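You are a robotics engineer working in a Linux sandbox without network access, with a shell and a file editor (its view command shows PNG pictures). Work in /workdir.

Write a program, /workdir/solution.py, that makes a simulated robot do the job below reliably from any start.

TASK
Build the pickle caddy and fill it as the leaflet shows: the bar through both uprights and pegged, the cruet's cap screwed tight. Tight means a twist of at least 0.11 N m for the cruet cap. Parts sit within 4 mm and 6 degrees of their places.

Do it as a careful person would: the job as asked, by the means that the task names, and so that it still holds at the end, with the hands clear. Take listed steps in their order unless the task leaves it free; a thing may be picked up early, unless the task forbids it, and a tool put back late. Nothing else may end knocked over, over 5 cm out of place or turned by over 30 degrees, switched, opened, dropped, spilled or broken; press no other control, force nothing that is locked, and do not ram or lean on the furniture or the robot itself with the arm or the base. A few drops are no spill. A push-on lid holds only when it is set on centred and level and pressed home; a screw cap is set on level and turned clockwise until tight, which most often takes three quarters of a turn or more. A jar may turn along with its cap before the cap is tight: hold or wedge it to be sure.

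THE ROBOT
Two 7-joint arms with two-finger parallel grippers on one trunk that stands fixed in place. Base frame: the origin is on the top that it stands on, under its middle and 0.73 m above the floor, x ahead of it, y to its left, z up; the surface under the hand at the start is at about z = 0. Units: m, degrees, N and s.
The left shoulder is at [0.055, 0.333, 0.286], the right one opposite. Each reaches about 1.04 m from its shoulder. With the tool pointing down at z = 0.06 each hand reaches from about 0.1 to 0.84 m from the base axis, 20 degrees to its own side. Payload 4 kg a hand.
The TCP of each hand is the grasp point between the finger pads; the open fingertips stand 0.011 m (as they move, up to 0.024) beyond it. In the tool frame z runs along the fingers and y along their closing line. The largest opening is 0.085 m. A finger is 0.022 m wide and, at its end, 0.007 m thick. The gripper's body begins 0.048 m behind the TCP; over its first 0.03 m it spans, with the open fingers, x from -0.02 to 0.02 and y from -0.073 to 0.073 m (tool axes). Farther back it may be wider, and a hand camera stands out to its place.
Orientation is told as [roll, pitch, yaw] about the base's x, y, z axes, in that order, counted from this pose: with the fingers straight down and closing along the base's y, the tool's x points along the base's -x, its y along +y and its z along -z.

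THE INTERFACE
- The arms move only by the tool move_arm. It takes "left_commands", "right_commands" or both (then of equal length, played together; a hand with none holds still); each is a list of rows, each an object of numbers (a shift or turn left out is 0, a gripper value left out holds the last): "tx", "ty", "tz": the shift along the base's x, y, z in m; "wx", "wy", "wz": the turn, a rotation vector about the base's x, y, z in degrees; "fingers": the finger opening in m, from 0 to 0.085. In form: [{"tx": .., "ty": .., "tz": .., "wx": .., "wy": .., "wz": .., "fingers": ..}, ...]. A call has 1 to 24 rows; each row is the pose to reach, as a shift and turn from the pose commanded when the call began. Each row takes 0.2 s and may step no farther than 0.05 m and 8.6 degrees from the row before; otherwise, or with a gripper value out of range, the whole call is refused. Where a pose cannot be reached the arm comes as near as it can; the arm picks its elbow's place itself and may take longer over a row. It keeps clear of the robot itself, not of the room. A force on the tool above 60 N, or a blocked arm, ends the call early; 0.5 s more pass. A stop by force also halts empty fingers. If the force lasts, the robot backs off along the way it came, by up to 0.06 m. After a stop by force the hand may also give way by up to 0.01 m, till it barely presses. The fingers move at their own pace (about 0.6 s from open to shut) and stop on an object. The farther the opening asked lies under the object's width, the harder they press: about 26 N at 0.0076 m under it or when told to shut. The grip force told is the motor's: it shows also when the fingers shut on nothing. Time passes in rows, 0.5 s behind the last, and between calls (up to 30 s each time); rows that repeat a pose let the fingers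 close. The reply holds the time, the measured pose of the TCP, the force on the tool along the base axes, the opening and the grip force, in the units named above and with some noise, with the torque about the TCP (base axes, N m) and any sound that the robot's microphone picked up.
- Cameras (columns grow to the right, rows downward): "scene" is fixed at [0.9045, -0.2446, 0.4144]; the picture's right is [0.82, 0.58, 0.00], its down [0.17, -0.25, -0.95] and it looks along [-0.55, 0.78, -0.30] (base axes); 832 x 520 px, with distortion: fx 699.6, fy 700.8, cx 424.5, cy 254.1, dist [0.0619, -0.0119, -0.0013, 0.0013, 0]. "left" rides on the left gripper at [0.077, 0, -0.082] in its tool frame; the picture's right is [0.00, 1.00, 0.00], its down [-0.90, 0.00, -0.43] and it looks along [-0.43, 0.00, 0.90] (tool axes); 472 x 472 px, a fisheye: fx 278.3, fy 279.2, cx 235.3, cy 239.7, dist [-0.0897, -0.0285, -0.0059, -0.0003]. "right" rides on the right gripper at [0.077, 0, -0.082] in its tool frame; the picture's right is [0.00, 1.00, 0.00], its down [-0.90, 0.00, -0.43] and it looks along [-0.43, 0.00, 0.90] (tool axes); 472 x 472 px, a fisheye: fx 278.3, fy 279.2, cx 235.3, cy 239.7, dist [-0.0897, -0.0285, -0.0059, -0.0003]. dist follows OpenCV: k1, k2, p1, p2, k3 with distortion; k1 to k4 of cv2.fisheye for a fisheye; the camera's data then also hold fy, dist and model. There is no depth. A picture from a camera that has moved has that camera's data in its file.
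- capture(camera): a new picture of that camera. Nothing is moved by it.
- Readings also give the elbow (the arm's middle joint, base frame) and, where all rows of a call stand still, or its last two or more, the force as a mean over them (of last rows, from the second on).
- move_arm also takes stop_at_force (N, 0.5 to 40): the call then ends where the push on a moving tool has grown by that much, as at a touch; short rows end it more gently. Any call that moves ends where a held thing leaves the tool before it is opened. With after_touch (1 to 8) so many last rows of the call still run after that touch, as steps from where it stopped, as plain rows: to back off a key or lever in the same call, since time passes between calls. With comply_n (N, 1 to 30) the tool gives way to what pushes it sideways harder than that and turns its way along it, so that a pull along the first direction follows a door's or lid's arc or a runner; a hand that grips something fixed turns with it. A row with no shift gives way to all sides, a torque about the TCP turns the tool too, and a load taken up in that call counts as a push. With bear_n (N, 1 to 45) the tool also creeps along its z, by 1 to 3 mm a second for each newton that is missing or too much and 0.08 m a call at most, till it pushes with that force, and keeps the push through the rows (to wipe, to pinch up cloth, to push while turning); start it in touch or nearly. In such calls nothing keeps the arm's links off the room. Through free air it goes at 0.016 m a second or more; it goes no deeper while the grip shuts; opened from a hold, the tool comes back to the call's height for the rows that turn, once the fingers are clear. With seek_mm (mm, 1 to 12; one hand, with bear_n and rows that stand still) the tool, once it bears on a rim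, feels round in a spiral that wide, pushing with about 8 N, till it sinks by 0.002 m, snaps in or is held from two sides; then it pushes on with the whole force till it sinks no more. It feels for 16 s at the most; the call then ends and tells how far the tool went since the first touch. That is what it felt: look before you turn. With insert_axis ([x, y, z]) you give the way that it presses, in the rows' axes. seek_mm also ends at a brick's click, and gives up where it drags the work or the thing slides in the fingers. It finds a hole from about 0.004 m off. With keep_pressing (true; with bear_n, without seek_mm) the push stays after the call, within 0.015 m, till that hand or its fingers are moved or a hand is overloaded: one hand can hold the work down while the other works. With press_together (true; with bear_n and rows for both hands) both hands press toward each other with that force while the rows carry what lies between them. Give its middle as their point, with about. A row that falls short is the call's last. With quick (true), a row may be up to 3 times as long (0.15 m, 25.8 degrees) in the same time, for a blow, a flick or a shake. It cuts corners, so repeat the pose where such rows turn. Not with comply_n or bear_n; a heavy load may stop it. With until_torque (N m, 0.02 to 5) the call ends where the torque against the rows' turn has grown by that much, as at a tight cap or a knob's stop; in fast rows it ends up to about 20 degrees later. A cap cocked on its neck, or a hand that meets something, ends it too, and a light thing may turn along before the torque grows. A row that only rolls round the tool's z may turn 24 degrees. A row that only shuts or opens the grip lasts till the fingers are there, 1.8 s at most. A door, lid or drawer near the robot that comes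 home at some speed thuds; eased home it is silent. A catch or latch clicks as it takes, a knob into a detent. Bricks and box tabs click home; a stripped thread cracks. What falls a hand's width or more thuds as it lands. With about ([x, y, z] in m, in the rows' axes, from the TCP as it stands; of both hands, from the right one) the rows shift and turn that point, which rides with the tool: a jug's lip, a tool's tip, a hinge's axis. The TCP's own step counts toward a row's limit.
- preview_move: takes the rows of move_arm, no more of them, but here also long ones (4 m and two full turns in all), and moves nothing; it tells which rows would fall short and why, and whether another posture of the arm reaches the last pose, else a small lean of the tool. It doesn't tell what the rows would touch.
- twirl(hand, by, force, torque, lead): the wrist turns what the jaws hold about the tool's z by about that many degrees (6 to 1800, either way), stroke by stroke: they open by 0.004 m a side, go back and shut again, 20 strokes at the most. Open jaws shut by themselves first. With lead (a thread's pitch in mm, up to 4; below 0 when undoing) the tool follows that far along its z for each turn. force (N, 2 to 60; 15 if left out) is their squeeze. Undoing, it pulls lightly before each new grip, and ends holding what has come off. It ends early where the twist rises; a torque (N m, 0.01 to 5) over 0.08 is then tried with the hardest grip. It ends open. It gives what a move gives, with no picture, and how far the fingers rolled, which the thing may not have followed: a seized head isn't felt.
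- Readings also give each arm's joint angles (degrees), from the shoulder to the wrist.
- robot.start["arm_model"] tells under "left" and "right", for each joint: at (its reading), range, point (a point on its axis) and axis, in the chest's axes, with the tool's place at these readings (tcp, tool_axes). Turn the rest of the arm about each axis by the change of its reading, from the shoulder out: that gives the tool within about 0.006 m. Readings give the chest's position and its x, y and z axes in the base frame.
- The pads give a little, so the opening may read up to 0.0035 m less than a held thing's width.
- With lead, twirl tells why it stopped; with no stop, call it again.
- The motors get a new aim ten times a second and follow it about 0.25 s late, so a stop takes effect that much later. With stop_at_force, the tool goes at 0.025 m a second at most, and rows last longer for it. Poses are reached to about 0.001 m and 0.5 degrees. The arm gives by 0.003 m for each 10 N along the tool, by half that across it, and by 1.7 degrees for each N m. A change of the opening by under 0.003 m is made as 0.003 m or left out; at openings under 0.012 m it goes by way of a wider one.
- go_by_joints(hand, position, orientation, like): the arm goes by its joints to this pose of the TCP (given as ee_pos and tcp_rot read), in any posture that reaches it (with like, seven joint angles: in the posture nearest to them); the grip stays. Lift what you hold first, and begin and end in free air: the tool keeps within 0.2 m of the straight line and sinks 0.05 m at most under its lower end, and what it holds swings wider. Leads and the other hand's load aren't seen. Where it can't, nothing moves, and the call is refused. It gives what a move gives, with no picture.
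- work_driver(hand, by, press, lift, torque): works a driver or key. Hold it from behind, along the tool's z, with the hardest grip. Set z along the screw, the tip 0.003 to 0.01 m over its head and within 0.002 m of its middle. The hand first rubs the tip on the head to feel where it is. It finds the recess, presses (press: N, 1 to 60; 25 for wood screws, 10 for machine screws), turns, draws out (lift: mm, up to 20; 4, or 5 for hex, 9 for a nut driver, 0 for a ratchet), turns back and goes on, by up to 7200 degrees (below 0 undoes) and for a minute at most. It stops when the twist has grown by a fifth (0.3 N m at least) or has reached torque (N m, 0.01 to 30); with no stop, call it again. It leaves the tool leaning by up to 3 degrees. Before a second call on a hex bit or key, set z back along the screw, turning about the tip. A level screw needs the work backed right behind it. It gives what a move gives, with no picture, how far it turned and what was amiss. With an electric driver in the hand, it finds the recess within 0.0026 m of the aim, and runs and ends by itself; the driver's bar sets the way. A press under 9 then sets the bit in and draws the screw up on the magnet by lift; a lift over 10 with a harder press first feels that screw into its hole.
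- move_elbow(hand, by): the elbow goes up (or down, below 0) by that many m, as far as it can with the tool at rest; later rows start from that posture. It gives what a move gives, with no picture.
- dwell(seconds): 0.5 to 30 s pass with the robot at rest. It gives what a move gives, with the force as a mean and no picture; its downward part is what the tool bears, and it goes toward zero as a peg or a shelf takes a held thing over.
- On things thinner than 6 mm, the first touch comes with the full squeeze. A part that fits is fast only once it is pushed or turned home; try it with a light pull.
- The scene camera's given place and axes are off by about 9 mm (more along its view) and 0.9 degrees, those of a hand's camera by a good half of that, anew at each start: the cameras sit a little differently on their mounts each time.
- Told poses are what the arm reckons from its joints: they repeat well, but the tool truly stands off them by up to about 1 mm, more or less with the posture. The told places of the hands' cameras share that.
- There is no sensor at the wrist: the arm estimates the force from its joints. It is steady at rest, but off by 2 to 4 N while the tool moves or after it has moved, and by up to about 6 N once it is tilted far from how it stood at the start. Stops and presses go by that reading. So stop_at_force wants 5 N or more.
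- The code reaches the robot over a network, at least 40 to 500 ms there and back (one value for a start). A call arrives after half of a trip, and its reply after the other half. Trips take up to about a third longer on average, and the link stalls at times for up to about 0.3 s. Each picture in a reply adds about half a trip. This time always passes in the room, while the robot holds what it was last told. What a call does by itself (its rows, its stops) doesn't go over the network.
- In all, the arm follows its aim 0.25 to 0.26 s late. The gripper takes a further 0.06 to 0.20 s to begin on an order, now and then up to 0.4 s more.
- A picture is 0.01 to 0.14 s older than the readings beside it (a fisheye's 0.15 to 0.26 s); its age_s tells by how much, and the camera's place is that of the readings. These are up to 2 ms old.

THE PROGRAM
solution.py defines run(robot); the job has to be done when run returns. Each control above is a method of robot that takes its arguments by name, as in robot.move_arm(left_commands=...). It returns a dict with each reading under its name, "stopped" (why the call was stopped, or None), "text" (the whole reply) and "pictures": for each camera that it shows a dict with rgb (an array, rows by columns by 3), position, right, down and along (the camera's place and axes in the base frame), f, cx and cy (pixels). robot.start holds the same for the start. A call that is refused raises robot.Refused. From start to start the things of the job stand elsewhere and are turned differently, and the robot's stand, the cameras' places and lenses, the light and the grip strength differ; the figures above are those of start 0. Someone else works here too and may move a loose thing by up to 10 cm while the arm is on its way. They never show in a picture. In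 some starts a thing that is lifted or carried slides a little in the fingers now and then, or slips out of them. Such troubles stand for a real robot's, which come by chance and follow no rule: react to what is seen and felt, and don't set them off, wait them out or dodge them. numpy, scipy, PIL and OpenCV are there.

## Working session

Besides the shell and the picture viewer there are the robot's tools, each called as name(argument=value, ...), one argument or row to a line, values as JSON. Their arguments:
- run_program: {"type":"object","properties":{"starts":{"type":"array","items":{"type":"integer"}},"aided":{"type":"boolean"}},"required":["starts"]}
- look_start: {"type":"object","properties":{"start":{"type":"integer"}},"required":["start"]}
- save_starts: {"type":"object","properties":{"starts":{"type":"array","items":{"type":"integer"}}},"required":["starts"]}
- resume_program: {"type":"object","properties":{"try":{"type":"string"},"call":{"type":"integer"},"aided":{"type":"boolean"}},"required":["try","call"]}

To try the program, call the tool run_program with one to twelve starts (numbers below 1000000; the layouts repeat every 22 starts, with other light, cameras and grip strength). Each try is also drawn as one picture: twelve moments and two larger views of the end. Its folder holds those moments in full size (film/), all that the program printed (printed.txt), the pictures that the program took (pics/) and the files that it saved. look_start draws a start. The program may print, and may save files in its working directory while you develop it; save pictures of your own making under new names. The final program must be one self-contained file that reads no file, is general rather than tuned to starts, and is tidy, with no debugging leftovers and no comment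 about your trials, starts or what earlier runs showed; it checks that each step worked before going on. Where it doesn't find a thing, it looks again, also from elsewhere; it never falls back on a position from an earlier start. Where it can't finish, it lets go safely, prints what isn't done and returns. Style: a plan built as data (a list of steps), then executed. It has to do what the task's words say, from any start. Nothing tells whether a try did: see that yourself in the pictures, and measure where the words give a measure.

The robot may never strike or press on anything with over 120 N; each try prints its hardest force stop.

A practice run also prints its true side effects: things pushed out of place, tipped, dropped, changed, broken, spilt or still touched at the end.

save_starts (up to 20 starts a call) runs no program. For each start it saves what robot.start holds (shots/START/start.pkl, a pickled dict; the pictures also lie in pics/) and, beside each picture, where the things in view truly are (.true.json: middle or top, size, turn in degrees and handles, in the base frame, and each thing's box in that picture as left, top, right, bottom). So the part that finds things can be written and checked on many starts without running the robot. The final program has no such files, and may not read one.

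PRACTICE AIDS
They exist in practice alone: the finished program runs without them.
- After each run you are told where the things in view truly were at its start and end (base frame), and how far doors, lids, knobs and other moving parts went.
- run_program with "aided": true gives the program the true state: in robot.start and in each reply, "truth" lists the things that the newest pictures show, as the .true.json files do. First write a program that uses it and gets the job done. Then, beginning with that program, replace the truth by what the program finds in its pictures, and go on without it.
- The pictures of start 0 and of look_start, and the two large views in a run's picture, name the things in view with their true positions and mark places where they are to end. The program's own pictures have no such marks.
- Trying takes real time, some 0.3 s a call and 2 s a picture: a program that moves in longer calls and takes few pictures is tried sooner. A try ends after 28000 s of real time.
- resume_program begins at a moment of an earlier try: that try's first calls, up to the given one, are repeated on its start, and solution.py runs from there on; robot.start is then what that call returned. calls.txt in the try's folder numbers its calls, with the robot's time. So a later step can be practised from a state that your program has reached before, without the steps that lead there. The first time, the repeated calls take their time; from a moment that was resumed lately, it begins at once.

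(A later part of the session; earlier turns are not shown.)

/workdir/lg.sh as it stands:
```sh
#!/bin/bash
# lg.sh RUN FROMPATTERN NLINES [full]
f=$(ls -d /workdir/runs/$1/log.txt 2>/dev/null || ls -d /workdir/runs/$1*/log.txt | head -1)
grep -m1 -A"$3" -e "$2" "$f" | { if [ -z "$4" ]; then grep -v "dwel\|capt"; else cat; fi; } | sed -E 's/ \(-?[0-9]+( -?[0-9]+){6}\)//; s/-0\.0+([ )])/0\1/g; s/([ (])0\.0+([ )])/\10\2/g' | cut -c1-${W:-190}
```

```bash
cd /workdir && sed -n 382,500p runs/024_start3/log.txt | grep -v "dwel\|capt" | grep "move R\|TROUBLE\|LOCATE\|GET_" | cut -c1-330 | head -48
```

```text
LOCATE 0.79 cap (152.9 352.9 14.0) T0.0 err(0.9 -0.1 -0.0) trueT0 sc(79 40 38 45 44 79) cpu1
  #280 move R 24  t540 (172.5 343.0 82.2) (0.1 -10.0 176.3) F(-0.8 -1.4 1.6) T(0.20 -0.16 -0.09) op50.4 (83 67 26 38 -34 82 -69) 
  #281 move R 1  t541 (166.1 350.8 78.8) (0.0 -9.9 174.0) F(0.5 -1.8 2.1) T(0.48 -0.03 -0.17) op49.9 (84 68 27 36 -35 82 -72) 
  #282 move R 1  t543 (162.7 352.2 67.7) (0.0 -10.0 174.0) F(-0.3 -1.4 1.5) T(0.35 -0.03 -0.05) op49.9 (84 68 26 37 -35 81 -72) 
  #283 move R 8 stop_a=8 t545 (157.2 352.7 37.0) (0.0 -10.0 174.0) F(-0.9 -1.3 1.7) T(0.26 -0.17 -0.02) op49.9 (85 70 28 39 -37 78 -71) ["right hand out of reach, approached as far as the arm can: row 8 (row 8: the arm would meet the robot's body; short by 0.007 m and 0.0 degrees)"]
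  #284 move R 1  t546 (157.5 353.3 38.7) (-0.1 -10.0 173.6) F(-0.7 -1.0 4.2) T(0.32 -0.17 -0.11) op24.4 (85 70 28 39 -37 78 -72) 
  #285 move R 1  t548 (157.3 353.3 36.7) (-0.1 -10.0 173.6) F(-0.8 -1.2 2.2) T(0.25 0.02 0.00) op50.4 (85 70 28 39 -37 78 -72) 
!!!! TROUBLE the fingers did not close on the cap as they should
  #286 move R 3  t549 (162.6 351.6 66.1) (-0.2 -10.0 173.6) F(-0.3 -0.9 1.1) T(0.34 -0.04 -0.28) op50.4 (84 68 28 38 -36 81 -72) 
  #287 move R 9  t552 (162.2 350.6 232.0) (-0.2 -10.0 173.6) F(-0.6 0.2 1.3) T(0.08 -0.09 -0.17) op50.4 (77 69 26 2 -36 110 -86) ['right hand out of reach, approached as far as the arm can: row 8 (row 8: joint 4 at its end (1 is at the shoulder); short by 0.024 m and 0.0 degrees)']
  #288 move R 24  t558 (439.5 -95.1 303.1) (-0.2 -2.5 -48.6) F(1.1 0.2 2.3) T(0.24 0.28 -0.14) op50.4 (40 19 10 84 -1 77 101) 
  #289 move R 8  t561 (399.9 -220.3 330.3) (0.1 -0.3 -0.3) F(0.2 -0.3 1.1) T(0.30 0.12 -0.03) op50.4 (23 6 6 95 -1 78 163) 
LOCATE 0.76 cap (152.7 353.7 14.0) T0.0 err(0.7 -0.3 -0.0) trueT0 sc(76 43 38 45 40 77) cpu1
  #299 move R 24  t594 (172.0 343.9 80.8) (0.1 -9.6 173.6) F(-0.3 -0.8 1.2) T(0.33 -0.08 -0.29) op50.4 (84 66 29 39 -36 82 -71) 
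  #300 move R 1  t595 (165.1 351.9 79.2) (-0.1 -10.1 171.4) F(-0.2 -0.3 1.1) T(0.23 -0.24 -0.09) op50.4 (84 67 29 37 -37 82 -74) 
  #301 move R 1  t596 (162.7 352.3 68.9) (-0.2 -10.1 171.6) F(-0.2 -0.3 1.6) T(0.24 -0.23 -0.08) op50.4 (85 68 29 38 -37 81 -74) 
  #302 move R 9 stop_a=8 t598 (158.0 353.1 35.3) (0.2 -9.9 171.1) F(0.8 -1.2 1.8) T(0.27 -0.02 -0.11) op50.4 (85 70 28 39 -37 78 -74) ["right hand out of reach, approached as far as the arm can: row 9 (row 9: the arm would meet the robot's body; short by 0.007 m and 0.0 degrees)"]
  #303 move R 1  t604 (158.1 353.9 38.2) (0.0 -10.0 171.1) F(0.9 -0.6 4.7) T(0.25 -0.04 -0.24) op26.0 (85 70 28 39 -37 78 -74) 
  #304 move R 1  t606 (157.3 353.3 35.8) (0.0 -10.0 171.2) F(0.5 -0.9 2.0) T(0.31 0.01 -0.12) op49.9 (85 70 28 40 -37 77 -74) 
!!!! TROUBLE the fingers did not close on the cap as they should
  #305 move R 2  t607 (162.8 352.4 65.4) (0.0 -10.0 171.1) F(-0.2 0.0 0.8) T(0.14 0.12 -0.29) op49.9 (85 68 28 38 -36 80 -74) 
  #306 move R 9  t610 (162.0 351.1 235.5) (-0.2 -9.8 171.2) F(-0.1 0.0 1.3) T(0.19 -0.14 -0.10) op49.9 (78 68 28 2 -38 110 -89) ['right hand out of reach, approached as far as the arm can: row 8 (row 8: joint 4 at its end (1 is at the shoulder); short by 0.02 m and 0.0 degrees)']
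  #307 move R 24  t616 (438.4 -95.3 305.1) (0.3 -2.7 -49.2) F(-0.3 -0.2 1.5) T(0.37 -0.06 0.02) op49.9 (38 19 6 84 1 76 99) 
  #308 move R 8  t618 (400.2 -220.6 329.5) (-0.5 0.0 -0.4) F(0.1 0.9 1.1) T(0.05 0.08 -0.08) op49.9 (20 7 2 95 0 78 162) 
LOCATE 0.80 cap (151.7 352.9 14.0) T0.0 err(0.7 -0.1 -0.0) trueT0 sc(80 43 33 48 48 82) cpu0
  #318 move R 24  t652 (163.7 353.0 79.0) (0.3 -9.9 179.2) F(0.0 -1.1 1.8) T(0.23 0.05 -0.07) op49.9 (84 70 29 32 -37 86 -68) 
  #319 move R 1  t653 (162.2 352.8 68.5) (-0.1 -10.2 179.3) F(0.5 -0.8 2.2) T(0.34 0.10 -0.15) op49.9 (84 70 29 34 -37 84 -68) 
  #320 move R 8 stop_a=8 t656 (156.1 352.9 34.5) (-0.1 -10.2 178.8) F(0.7 -0.4 1.4) T(0.26 -0.09 -0.04) op49.9 (85 71 28 37 -37 80 -67) ["right hand out of reach, approached as far as the arm can: row 8 (row 8: the arm would meet the robot's body; short by 0.006 m and 0.0 degrees)"]
  #321 move R 1  t657 (156.0 354.5 38.3) (-0.4 -10.0 178.9) F(-0.9 0.9 5.9) T(0.09 -0.02 -0.18) op23.9 (85 71 28 37 -37 80 -67) 
  #322 move R 1  t659 (156.2 354.4 38.5) (-0.4 -10.0 178.9) F(0.0 0.1 1.4) T(0.14 -0.11 -0.16) op49.9 (85 71 28 37 -37 80 -67) 
!!!! TROUBLE the fingers did not close on the cap as they should
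  #323 move R 3  t660 (162.8 352.7 63.8) (0.0 -9.7 178.8) F(-0.4 -0.5 0.8) T(0.27 0.00 -0.15) op49.9 (84 70 28 35 -36 83 -68) 
  #324 move R 9  t665 (160.6 351.0 219.5) (-0.4 -9.8 179.0) F(-0.5 -0.3 1.5) T(0.26 -0.22 -0.10) op49.9 (77 71 -41 2 31 109 -82) ['right hand out of reach, approached as far as the arm can: row 7 (row 7: joint 4 at its end (1 is at the shoulder); short by 0.013 m and 0.0 degrees)']
  #325 move R 24  t671 (430.9 -149.6 313.2) (0.1 -1.5 -27.0) F(-0.1 -1.1 2.2) T(0.25 0.03 -0.16) op49.9 (-21 43 -93 88 45 94 83) 
  #326 move R 4  t673 (400.4 -220.3 329.9) (0.0 0.0 -0.5) F(0.1 -0.1 1.1) T(0.11 0.23 -0.26) op49.9 (-34 47 -108 94 45 101 109) 
LOCATE 0.80 cap (147.6 355.6 14.0) T0.0 err(0.6 0.6 0.0) trueT0 sc(80 38 37 47 51 85) cpu1
  #336 move R 24  t705 (197.0 314.4 92.9) (-0.3 -9.5 -177.7) F(0.1 -1.0 0.5) T(0.34 -0.02 -0.15) op49.9 (62 66 -37 44 25 78 -84) 
  #337 move R 12  t707 (155.5 333.5 234.6) (0.1 -9.8 170.9) F(0.3 -1.7 1.8) T(0.38 -0.01 -0.04) op49.9 (71 62 -37 24 23 98 -96) ['right hand out of reach, approached as far as the arm can: row 8 (row 8: the arm would meet the other arm; short by 0.019 m and 0.0 degrees)']
  #338 move R 8  t709 (154.1 332.9 234.2) (0.2 -10.2 171.0) F(-0.1 -0.9 0.8) T(0.25 -0.12 -0.17) op49.9 (71 62 -36 24 22 98 -96) ['right hand out of reach, approached as far as the arm can: row 4 (row 4: the arm would meet the other arm; short by 0.041 m and 0.0 degrees)']
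!!!! TROUBLE the hand did not get to its goal
  #339 move R 3  t711 (159.8 332.2 262.7) (0.1 -10.2 171.0) F(0.3 -1.1 0.8) T(0.24 -0.07 -0.29) op49.9 (73 63 -35 14 22 105 -93) 
  #340 move R 1  t712 (159.5 331.9 280.0) (0.0 -10.2 171.0) F(0.2 -1.1 0.6) T(0.30 0.05 -0.18) op49.9 (76 66 -34 3 22 112 -91) 
  #341 move R 24  t718 (421.8 -170.3 324.1) (0.1 -1.2 -20.4) F(-0.3 -1.4 1.0) T(0.32 0.11 -0.14) op49.9 (-26 40 -94 89 41 93 94) 
  #342 move R 3  t719 (399.8 -219.9 330.9) (-0.1 0.0 -0.3) F(0.0 -1.9 2.2) T(0.32 0.03 -0.09) op49.9 (-36 44 -105 93 43 98 112) 
LOCATE 0.81 cap (147.8 355.7 14.0) T0.0 err(0.8 0.7 0.0) trueT0 sc(81 42 40 48 51 83) cpu1
  #352 move R 17  t749 (187.3 348.3 71.9) (0.2 32.1 -10.5) F(-0.7 -1.4 0.9) T(0.37 -0.28 -0.27) op49.9 (55 83 -73 29 40 86 89) 
  #353 move R 1  t750 (180.3 350.2 62.4) (0.2 32.1 -10.5) F(0.1 -1.6 1.2) T(0.37 -0.29 -0.24) op49.9 (55 84 -72 30 40 85 89) 
  #354 move R 8 stop_a=8 t753 (159.8 352.6 28.4) (-0.1 32.1 -11.0) F(0.0 -0.8 0.6) T(0.29 -0.08 -0.16) op49.9 (55 86 -73 33 42 81 86) 
```

```bash
cd /workdir && sed -n 377,392p runs/024_start7/log.txt | cut -c1-420; echo; sed -n 505,530p runs/024_start7/log.txt | cut -c1-300; echo; sed -n 383,398p runs/024_start18/log.txt | cut -c1-420;  sed -n 514,531p runs/024_start18/log.txt | cut -c1-220
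```

```text
SET_RIGHT cap
  #267 move 22  t489 (299.6 850.3 279.1) (-0.2 -0.1 -9.9) F(2.7 2.3 -0.3) T(-0.27 0.42 0.06) op54.8 (-51 40 32 58 -20 87 -92) 
  #268 move R 24  t495 (222.0 233.4 104.5) (0.1 -8.9 -168.2) F(0.5 0.1 0.0) T(-0.14 0.14 0.05) op50.4 (82 53 26 66 -29 73 -42) 
  #269 move R 4  t497 (163.5 296.5 77.3) (-0.1 -10.1 172.9) F(0.0 1.4 -0.5) T(-0.27 0.03 0.05) op50.0 (87 59 28 58 -36 72 -65) 
  #270 move R 1  t498 (162.6 296.9 70.1) (-0.2 -10.2 173.0) F(0.8 0.0 0.1) T(-0.13 0.18 0.08) op50.4 (87 59 28 59 -36 71 -65) 
  #271 move R 9 stop_a=8 t500 (155.4 297.4 28.6) (0.2 -9.9 172.9) F(-0.5 0.7 -1.0) T(-0.28 0.10 0.11) op50.0 (88 62 27 60 -36 67 -65) 
  #272 move R 1  t502 (155.6 297.5 28.7) (0.1 -9.8 172.4) F(-0.6 0.8 -1.1) T(-0.37 -0.01 0.10) op31.5 (88 62 27 60 -36 67 -65) 
  #273 move R 4  t504 (156.0 297.7 53.0) (0.1 -9.8 172.4) F(-1.4 0.5 -0.6) T(-0.25 -0.15 -0.13) op31.5 (88 60 27 59 -36 69 -66) 
  #274 move R 18  t506 (155.5 298.4 154.5) (0.2 -9.8 172.4) F(1.0 -0.4 -0.8) T(-0.12 0.28 0.05) op31.5 (88 54 29 53 -34 81 -70) ['right hand out of reach, approached as far as the arm can: row 3 (row 3: the arm would meet the other arm; short by 0.031 m and 0.0 degrees)']
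  #275 move R 14  t507 (155.6 298.2 159.1) (0.1 -9.8 172.4) F(0.9 0.9 -0.7) T(-0.31 0.20 0.01) op31.5 (88 54 29 52 -33 82 -70) ['right hand out of reach, approached as far as the arm can: row 1 (row 1: the arm would meet the other arm; short by 0.039 m and 0.0 degrees)']
!!!! TROUBLE the hand did not get to its goal
  #276 move R 4  t508 (155.6 298.1 159.4) (0.2 -9.8 172.4) F(0.9 0.6 -0.3) T(-0.22 0.19 0.01) op31.5 (88 54 29 52 -33 82 -70) ['right hand out of reach, approached as far as the arm can: row 1 (row 1: the arm would meet the other arm; short by 0.006 m and 0.0 degrees)']
  #277 move R 9  t510 (155.5 298.2 159.6) (0.1 -9.8 172.4) F(0.9 0.5 -0.4) T(-0.21 0.19 0.03) op31.5 (88 54 29 52 -33 82 -70) ['right hand out of reach, approached as far as the arm can: row 1 (row 1: the arm would meet the other arm; short by 0.044 m and 0.0 degrees)']
  #278 move R 9  t511 (155.6 298.2 159.6) (0.1 -9.8 172.4) F(0.9 0.5 -0.4) T(-0.21 0.20 0.02) op31.5 (88 54 29 52 -33 82 -70) ['right hand out of reach, approached as far as the arm can: row 1 (row 1: the arm would meet the other arm; short by 0.044 m and 0.0 degrees)']
!!!! TROUBLE the hand did not get to its goal
  #279 move R 24 stop_a=7 t517 (155.0 298.3 88.7) (0.1 -9.8 172.4) F(0.0 0.3 0.6) T(-0.22 0.10 0.06) op31.5 (88 58 28 58 -34 73 -68) 

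SET_RIGHT cap
  #371 move 24  t773 (413.7 697.9 250.5) (1.7 -3.4 -53.7) F(0.0 0.4 -0.7) T(0.00 -0.09 0.04) op54.8 (-21 34 49 80 -30 78 -56) 
  #372 move 7  t775 (298.8 849.9 278.7) (-0.1 0.1 -10.3) F(0.3 0.2 -2.3) T(0.03 0.05 0.07) op54.8 (-42 45 56 58 -36 92 -83) 
  #373 move R 24  t780 (165.3 304.2 78.5) (0.6 -10.0 -176.0) F(0.6 -0.2 -0.5) T(-0.16 0.17 0.00) op49.6 (85 62 25 51 -32 77 -58) 
  #374 move R 1  t782 (163.1 303.5 69.6) (-0.3 -10.2 -175.3) F(1.5 0.7 -1.2) T(-0.25 0.26 0.06) op49.6 (85 61 24 53 -32 75 -57) 
  #375 move R 9 stop_a=8 t784 (156.5 304.2 29.2) (-0.2 -10.2 -175.8) F(-0.4 -0.6 -1.9) T(-0.14 0.04 0.09) op49.6 (86 64 24 55 -33 70 -57) 
  #376 move R 1  t786 (156.7 304.1 28.9) (-0.2 -10.2 -175.9) F(-0.3 -0.5 -1.8) T(-0.11 0.04 0.08) op31.9 (86 64 24 55 -33 70 -57) 
  #377 move R 5  t788 (155.8 303.5 52.7) (-0.2 -10.2 -175.8) F(1.0 0.7 0.7) T(-0.22 0.21 0.14) op31.3 (86 62 26 54 -34 73 -57) 
  #378 move R 18  t789 (155.8 304.0 64.1) (0.1 -10.0 -175.9) F(0.0 -0.1 -1.3) T(-0.14 0.17 0.15) op23.5 (87 62 26 53 -33 75 -58) ['stopped in row 1 (right hand): the held thing left the tool; the commanded pose is now the measured one']
!!!! TROUBLE the cap slipped out of the fingers
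  #379 move R 2  t790 (161.4 304.0 93.8) (0.0 -10.0 -175.9) F(0.9 -0.4 -1.1) T(-0.08 0.28 0.02) op23.5 (86 60 26 51 -32 78 -58) 
  #380 move R 8  t792 (161.2 304.4 184.5) (0.0 -10.0 -175.9) F(-0.7 0.6 0.0) T(-0.25 -0.05 0.07) op23.5 (85 56 26 43 -30 89 -63) ['right hand out of reach, approached as far as the arm can: row 5 (row 5: the arm would meet the other arm; short by 0.026 m and 0.0 degrees)']
  #381 move R 24  t797 (407.9 -202.7 324.0) (0.4 -0.5 -6.9) F(-0.4 0.5 0.0) T(-0.28 0.12 0.09) op23.5 (24 8 5 95 -1 77 154) 
  #382 move R 2  t798 (399.9 -220.4 329.4) (-0.2 0.2 -0.1) F(-0.3 -0.1 -0.4) T(-0.14 0.14 -0.01) op23.5 (23 7 6 95 -0 78 163) 
==== FAILED cap t798
RECOVER 
  #383 move 2  t800 (299.0 850.5 309.4) (0.0 0.1 -10.4) F(0.6 1.3 -0.6) T(-0.19 0.10 0.01) op54.8 (-43 44 56 53 -35 97 -84) 
  #384 move 1  t801 (299.1 850.4 309.3) (0.0 0.1 -10.4) F(0.6 1.4 -0.7) T(-0.19 0.09 0.02) op54.8 (-43 44 56 53 -35 97 -84) 

SET_RIGHT cap
  #270 move 20  t470 (299.8 851.0 279.9) (0.0 -0.1 -10.3) F(0.3 -1.7 -0.8) T(0.40 -0.19 -0.06) op55.5 (-41 46 61 58 -40 94 -81) 
  #271 move R 24  t476 (213.6 248.9 115.9) (-9.8 -11.3 -169.0) F(-0.1 0.9 0.2) T(-0.24 -0.10 0.01) op50.4 (79 48 23 73 -36 65 -37) 
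  #272 move R 4  t478 (170.5 341.0 84.8) (-11.5 -12.6 166.4) F(-0.8 -0.4 0.7) T(-0.10 0.02 0.07) op50.1 (87 56 27 65 -42 58 -66) 
  #273 move R 1  t479 (168.0 342.6 76.3) (-11.6 -12.6 166.5) F(-0.5 -0.3 0.5) T(-0.13 0.02 0.16) op50.1 (87 56 26 66 -43 57 -66) 
  #274 move R 9 stop_a=8 t482 (162.0 352.8 38.3) (-11.2 -12.9 166.4) F(-0.1 1.3 0.0) T(-0.31 -0.05 -0.04) op50.1 (87 61 25 64 -44 54 -66) 
  #275 move R 1  t483 (162.3 352.4 37.3) (-11.2 -12.9 166.4) F(-0.3 1.0 -0.3) T(-0.25 -0.05 0.19) op31.5 (87 61 25 64 -44 54 -66) 
  #276 move R 4  t485 (162.7 352.0 61.5) (-11.2 -12.8 166.4) F(-0.2 -0.7 -0.5) T(-0.21 0.04 -0.14) op31.5 (88 59 27 63 -44 57 -66) 
  #277 move R 19  t487 (162.3 352.0 193.4) (-11.2 -12.9 166.4) F(-0.2 0.3 -0.2) T(-0.16 -0.13 -0.01) op31.5 (87 51 29 54 -38 72 -75) ['right hand out of reach, approached as far as the arm can: row 4 (row 4: the arm would meet the other arm; short by 0.044 m and 0.0 degrees)']
  #278 move R 12  t488 (162.0 351.8 193.0) (-11.2 -12.9 166.4) F(-0.3 0.3 -0.3) T(-0.16 -0.12 -0.01) op31.5 (87 51 29 54 -38 72 -74) ['right hand out of reach, approached as far as the arm can: row 1 (row 1: the arm would meet the other arm; short by 0.045 m and 0.0 degrees)']
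!!!! TROUBLE the hand did not get to its goal
  #279 move R 4  t489 (162.0 351.8 193.0) (-11.2 -12.9 166.4) F(-0.2 0.2 -0.4) T(-0.15 -0.11 -0.01) op31.5 (87 51 29 54 -38 72 -74) ['right hand out of reach, approached as far as the arm can: row 1 (row 1: the arm would meet the other arm; short by 0.006 m and 0.0 degrees)']
  #280 move R 7  t490 (162.0 351.8 193.0) (-11.2 -12.9 166.4) F(-0.2 0.2 -0.3) T(-0.16 -0.12 0.00) op31.5 (87 51 29 54 -38 72 -74) ['right hand out of reach, approached as far as the arm can: row 1 (row 1: the arm would meet the other arm; short by 0.044 m and 0.0 degrees)']
  #281 move R 7  t491 (162.0 351.8 193.0) (-11.2 -12.9 166.4) F(-0.3 0.2 -0.3) T(-0.15 -0.13 -0.01) op31.5 (87 51 29 54 -38 72 -74) ['right hand out of reach, approached as far as the arm can: row 1 (row 1: the arm would meet the other arm; short by 0.044 m and 0.0 degrees)']
!!!! TROUBLE the hand did not get to its goal
  #282 move R 24 stop_a=7 t497 (162.3 351.7 121.8) (-11.1 -12.9 166.4) F(-1.4 -0.3 0.2) T(-0.06 -0.27 0.05) op31.5 (88 55 28 60 -41 64 -70) 
SET_RIGHT cap
  #377 move 20  t745 (299.5 849.3 279.8) (0.0 0.0 -10.4) F(1.1 -2.0 -0.9) T(0.57 0.02 0.17) op55.5 (-39 48 66 59 -43 95 -79) 
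  #378 move R 24  t750 (178.0 338.9 89.2) (-4.6 -12.5 179.9) F(0.5 -0.9 -0.2) T(0.08 0.17 -0.04) op50.4 (86 64 37 47 -47 80 -57) 
  #379 move R 1  t752 (173.5 347.1 85.5) (-4.7 -13.2 177.5) F(0.2 -1.2 -0.8) T(0.10 0.03 0.05) op50.4 (86 65 37 46 -48 80 -60) 
  #380 move R 1  t752 (169.7 348.2 76.6) (-4.7 -12.5 177.6) F(0.9 -0.7 -1.0) T(-0.09 0.19 -0.04) op50.4 (87 66 37 46 -48 78 -60) 
  #381 move R 9 stop_a=8 t755 (161.3 351.8 37.0) (-4.7 -12.6 177.6) F(-1.0 0.2 0.0) T(-0.22 0.02 0.03) op50.4 (87 68 36 48 -49 74 -59) 
  #382 move R 1  t757 (161.2 351.9 36.9) (-4.3 -12.9 177.5) F(-1.4 0.1 0.4) T(0.00 -0.06 0.01) op32.1 (87 69 36 47 -49 75 -60) 
  #383 move R 4  t758 (161.6 351.8 61.3) (-4.4 -12.9 177.5) F(0.3 1.2 -0.8) T(-0.27 0.24 0.18) op32.1 (87 67 36 46 -48 77 -61) 
  #384 move R 10  t761 (352.2 328.8 63.1) (-0.3 -44.7 120.3) F(0.0 0.0 -0.7) T(-0.31 0.14 0.18) op32.1 (61 64 26 67 -80 65 -64) 
  #385 move R 1  t762 (354.5 328.7 57.5) (0.5 -45.4 119.8) F(0.3 0.7 -0.4) T(0.00 0.16 0.12) op32.1 (61 65 26 66 -81 66 -64) 
  #386 move R 14 stop_a=7 t766 (352.4 329.0 37.5) (-0.1 -45.2 120.4) F(-0.2 0.5 -0.2) T(-0.04 -0.03 0.09) op32.1 (61 67 25 67 -82 64 -62) ["stopped in row 14 (right hand): the force on the tool changed by as much as was 
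  #387 move R 1  t767 (352.4 329.0 37.3) (0.6 -45.0 119.9) F(0.1 0.9 -0.7) T(-0.08 -0.01 0.05) op40.8 (61 67 25 66 -81 64 -63) 
  #388 move R 4  t769 (370.6 298.0 73.7) (0.5 -45.1 119.9) F(0.3 0.3 -1.1) T(0.16 -0.04 0.20) op40.8 (58 62 26 70 -79 67 -62) 
  #389 move R 2  t770 (381.1 279.9 94.4) (0.3 -45.1 120.0) F(0.0 1.3 -0.4) T(-0.10 -0.16 0.00) op40.8 (57 60 26 71 -77 69 -62) 
  #390 move R 8  t773 (381.4 279.4 279.6) (0.3 -45.0 119.9) F(0.8 0.5 -2.1) T(0.10 0.12 0.08) op40.8 (58 47 31 61 -69 81 -81) 
  #391 move R 24  t778 (468.2 -210.2 294.6) (0.0 -14.3 -75.1) F(-0.7 -0.4 1.0) T(-0.10 -0.38 -0.07) op40.8 (36 18 13 89 10 76 79) 
  #392 move R 11  t781 (399.7 -219.5 330.0) (-0.1 0.3 0.0) F(0.0 0.9 0.2) T(-0.17 0.02 0.08) op40.8 (19 7 1 95 -0 78 162) 
GET_HELP True cap (344.3 343.1 26.1) T0.4 err(190.3 -10.9 6.1) trueT26 sc() cpu8
```

```bash
cd /workdir && W=210 ./lg.sh 024_start5 "==== STEP peg 2" 75
```

```text
==== STEP peg 2 call 544 t900
FIND_STRAYS set()
  #545 move 7  t903 (469.8 356.9 136.6) (0.1 0.5 -109.8) F(0.7 1.0 0.7) T(-0.17 0.07 0.06) op32.8 
  #548 move 11  t907 (471.0 358.6 136.9) (-0.1 -0.2 169.8) F(0.8 0 0.7) T(-0.08 -0.03 0.01) op32.8 
LOCATE 0.75 peg 2 (470.5 358.7 37.9) T0.2 err(0.5 -1.3 -0.1) trueT0 yawerr-0.9 sc(75 8 23 77) cpu0
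TAKE peg 2 cost2.1 grip[0, 0, 44] tilt0 roll5>53
  #551 move 2  t910 (469.7 358.9 125.1) (0.2 -0.1 179.1) F(0 -1.1 0.9) T(0.13 -0.07 0.25) op24.8 
  #554 move 1  t913 (469.8 359.3 114.7) (0.3 0.5 -179.7) F(0.5 -0.8 0.1) T(0.09 -0.01 0.12) op24.8 
  #555 move 8 stop_a=8 t915 (470.2 359.0 75.7) (0.3 0.3 179.8) F(0.8 -1.3 0.9) T(0.24 -0.02 0.10) op24.8 
  #556 move 1  t916 (470.3 359.0 76.0) (0.3 0.3 179.8) F(0.9 -1.2 1.0) T(0.23 -0.02 0.11) op6.8 
TAKE peg 2 (470.4 358.8 38.0) T0.4 err(0.4 -1.2 0) trueT0 yawerr0.2 sc(91 82) cpu0
  #557 move 5  t918 (470.4 358.9 99.6) (0.3 0.3 179.8) F(0.6 -0.6 -1.1) T(0.11 0.05 0.08) op6.8 
  #558 move 15  t922 (436.0 786.2 220.2) (0 -0.3 176.5) F(-0.2 -0.8 2.1) T(0.12 -0.26 0.17) op6.8 
SEE_BASE base (430.3 686.3 24.0) T0.0 err(0.3 -0.7 0) trueT0 yawerr0.4 sc(90) cpu0
SEE_LOAD 0.69 peg 2 (434.4 785.1 182.7) T0.2 err(-0.6 -0.9 -0.3) trueT1 yawerr-0.2 inhand(-1.4 1.0 64.0)(0 0.0 -57.3) sc(69 68) cpu0
SEE_BAR bar (430.0 686.0 142.0) T0.0 err(0 -1.0 0) trueT0 yawerr-0.2 seat(-0.4 0.3 130.0) sc(78) cpu0
  #561 move 1  t925 (437.4 786.8 216.2) (-0.2 0.1 176.6) F(-0.7 -0.6 0.1) T(0.06 -0.23 0.10) op6.8 
  #562 move 14 stop_a=7 t927 (437.4 786.8 213.4) (-0.1 0.2 176.5) F(-0.3 0.4 0.7) T(0.08 -0.12 -0.02) op6.8 ["stopped in row 7 (left hand): the force on the tool changed by as much as was asked; the commanded p
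  #563 move 1  t928 (436.7 787.3 221.3) (0.2 -0.2 176.5) F(0 -0.2 -1.1) T(0.11 0.01 0.06) op6.8 
SEE_BASE base (430.0 686.3 24.0) T0.0 err(0 -0.7 0) trueT0 yawerr0.4 sc(89) cpu0
SEE_LOAD 0.63 peg 2 (435.0 786.0 183.0) T0.3 err(-1.0 -1.0 0) trueT1 yawerr-0.2 inhand(-1.6 1.3 64.0)(0 0.0 -57.3) sc(62 63) cpu0
SEE_BAR bar (429.8 686.0 142.0) T0.0 err(-0.2 -1.0 0) trueT0 yawerr-0.4 seat(-0.3 0.2 130.0) sc(79) cpu0
  #566 move 1  t930 (437.5 786.1 217.0) (-0.1 0.2 176.0) F(0.9 -1.4 0.1) T(0.35 0.19 0.09) op6.8 
  #567 move 14 stop_a=7 t933 (437.6 787.8 212.4) (-0.1 0.2 176.0) F(0.9 -0.9 1.9) T(0.13 -0.08 0.12) op6.8 ["stopped in row 8 (left hand): the force on the tool changed by as much as was asked; the commanded po
  #568 move 1  t934 (437.1 785.8 221.3) (0.2 -0.2 176.5) F(1.5 -0.6 -1.1) T(0.11 0.08 -0.05) op6.8 
SEE_BASE base (430.2 686.7 24.0) T0.0 err(0.2 -0.3 0) trueT0 yawerr0.5 sc(89) cpu0
SEE_LOAD 0.68 peg 2 (431.9 785.0 172.4) T6.2 err(-4.1 -1.0 -11.6) trueT1 yawerr-0.2 inhand(-7.5 1.1 74.9)(6.0 0 -57.0) sc(40 51 68 43 67 38) cpu1
SEE_BAR bar (430.0 687.5 142.0) T0.0 err(0 -0.5 0) trueT0 yawerr0.5 seat(0.8 0.4 130.0) sc(79) cpu0
  #571 move 5  t938 (436.1 788.9 233.5) (-0.1 6.0 176.0) F(0.6 -0.5 0.4) T(0.04 -0.09 0.25) op6.8 
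SEE_BASE base (429.9 686.5 24.0) T0.0 err(-0.1 -0.5 0) trueT0 yawerr0.5 sc(88) cpu0
SEE_LOAD 0.72 peg 2 (436.1 788.0 184.1) T0.1 err(-2.9 -1.0 -11.9) trueT6 yawerr0.3 inhand(-7.9 1.0 74.8)(6.0 0 -57.0) sc(72 72) cpu0
SEE_BAR bar (429.6 687.7 142.0) T0.0 err(-0.4 -0.3 0) trueT0 yawerr0.4 seat(1.1 0.4 130.0) sc(84) cpu0
  #574 move 1  t941 (437.4 788.2 228.6) (-0.1 6.0 176.0) F(1.0 -0.7 0.1) T(-0.03 0 0.06) op6.8 
  #575 move 14 stop_a=7 t944 (437.9 789.3 213.2) (0 6.0 176.5) F(1.8 -0.1 1.1) T(-0.13 0.11 0.08) op6.8 ["stopped in row 12 (left hand): the force on the tool changed by as much as was asked; the commanded pose
INSERT height 10.0 sc(38 79 88 72 72 84) cpu1
  #576 move 4 bear_n=10 t945 (438.3 789.3 212.8) (-0.4 6.3 176.5) F(0 0.2 8.6) T(-0.04 0.01 0.07) op6.8 
  #577 move 1  t946 (438.1 789.3 212.9) (-0.3 6.3 176.5) F(0.9 0.2 6.7) T(-0.02 0.05 0.06) op6.8 
  #578 move 1  t947 (437.5 788.7 213.1) (-0.2 6.2 176.5) F(1.4 0.8 3.8) T(-0.15 0.01 0.11) op6.8 
  #579 move 1  t948 (437.6 788.9 213.2) (-0.1 6.1 176.5) F(0.8 0.7 2.6) T(-0.24 0 0.02) op6.8 
  #580 move 1  t949 (436.8 788.1 210.9) (-0.1 6.1 176.5) F(0.8 -0.1 0.2) T(0.12 0.16 0) op15.9 ['heard: thud']
  #581 move 4  t951 (431.8 788.4 260.2) (-0.1 6.1 176.6) F(2.3 -0.2 0) T(0.01 0.17 0.03) op15.9 
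SEE_BASE base (429.9 686.5 24.0) T0.0 err(-0.1 -0.5 0) trueT0 yawerr0.4 sc(85) cpu0
IS_SEATED False peg 2 (436.0 787.5 154.0) T0.0 err(127.0 -48.5 138.0) trueT90 yawerr74.4 sc(21) cpu0
  #584 move 2  t954 (436.1 787.2 253.2) (0 0.2 169.8) F(0.5 -0.7 0.1) T(-0.02 -0.08 0.17) op15.9 
  #587 move 11  t959 (435.2 787.8 252.6) (0.1 -0.5 -109.8) F(0.8 -0.2 -0.6) T(0.05 0.02 0.18) op15.9 
IS_SEATED False peg 2 (436.0 787.5 154.0) T0.0 err(127.0 -48.5 138.0) trueT90 yawerr74.4 sc(5) cpu0
!!!! TROUBLE the peg 2 does not sit in its seat
RECOVER 
  #590 move 2  t961 (435.9 788.5 283.0) (0.2 -0.2 -109.9) F(0.6 -1.3 -1.7) T(0.16 -0.13 -0.09) op15.9 
FIND_STRAYS {'peg 2'}
  #591 move 2  t963 (436.9 787.0 252.3) (-0.2 -0.1 -110.1) F(1.2 -0.4 0) T(0.17 -0.02 0.04) op15.9 
  #594 move 11  t968 (435.4 787.4 253.0) (0.1 0 169.8) F(0.4 -0.7 0) T(0.16 -0.08 0.08) op15.9 
```

```bash
cd /workdir && grep -n "==== STEP\|TROUBLE\|SET_RIGHT" runs/024_start14/log.txt | cut -c1-150; grep -n "upright" runs/024_start14/log.txt | cut -c1-170 | head -30
```

```text
52:==== STEP upright 1 call 35 t57
88:==== STEP upright 2 call 60 t123
125:==== STEP white crock call 86 t161
160:==== STEP blue crock call 110 t199
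169:SET_RIGHT blue crock
220:==== STEP white lid call 154 t277
229:SET_RIGHT white lid
282:==== STEP blue lid call 200 t349
319:==== STEP cruet call 226 t392
328:SET_RIGHT cruet
380:==== STEP cap call 271 t481
389:SET_RIGHT cap
568:==== STEP shaker call 421 t716
605:==== STEP bar call 447 t761
614:SET_RIGHT bar
723:==== STEP peg 1 call 533 t901
792:!!!! TROUBLE the peg 1 does not sit in its seat
849:!!!! TROUBLE the peg 1 is not to be seen
907:!!!! TROUBLE the peg 1 is not to be seen
971:!!!! TROUBLE the peg 1 is not to be seen
1035:!!!! TROUBLE the peg 1 is not to be seen
40:    upright 1 (448.1 447.3 84.9) T0.2 err(0.1 0.3 -0.1) trueT0 yawerr0.1
41:    upright 2 (447.2 848.2 85.1) T0.3 err(0.2 1.2 0.1) trueT0 yawerr-0.8
52:==== STEP upright 1 call 35 t57
60:LOCATE 0.77 upright 1 (447.8 447.2 85.4) T0.1 err(-0.2 0.2 0.4) trueT0 yawerr0.2 sc(77 79) cpu0
61:TAKE upright 1 cost0.7 grip[0, 0, 125] tilt0 roll-74>44
68:TAKE upright 1 (447.8 447.1 85.7) T0.2 err(-0.2 0.1 0.7) trueT0 yawerr0.0 sc(89 84) cpu0
74:SEE_LOAD 0.70 upright 1 (329.9 677.0 116.4) T0.5 err(-0.1 0.0 0.4) trueT0 yawerr-0.5 inhand(0.1 -0.6 125.0)(-0.2 0.1 -57.3) sc(70 70) cpu0
86:IS_SEATED True upright 1 (329.3 676.8 91.0) T0.0 err(0.3 0.8 0.0) trueT0 yawerr0.3 sc(81) cpu0
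87:==== DONE upright 1 t123
88:==== STEP upright 2 call 60 t123
96:LOCATE 0.83 upright 2 (447.3 847.6 85.0) T0.2 err(0.3 0.6 -0.0) trueT0 yawerr-0.2 sc(83 83) cpu0
97:TAKE upright 2 cost0.4 grip[0, 0, 125] tilt0 roll-37>32
104:TAKE upright 2 (447.7 847.6 85.3) T0.3 err(0.7 0.6 0.3) trueT0 yawerr-0.1 sc(81 75) cpu0
110:SEE_LOAD 0.70 upright 2 (502.2 698.8 116.8) T0.4 err(0.2 -0.2 -0.2) trueT0 yawerr0.2 inhand(-0.3 -0.9 124.5)(-0.4 0.2 -57.3) sc(70 70) cpu0
123:IS_SEATED True upright 2 (503.9 698.6 91.0) T0.0 err(-0.1 0.6 0.0) trueT0 yawerr0.2 sc(72) cpu0
124:==== DONE upright 2 t161
```

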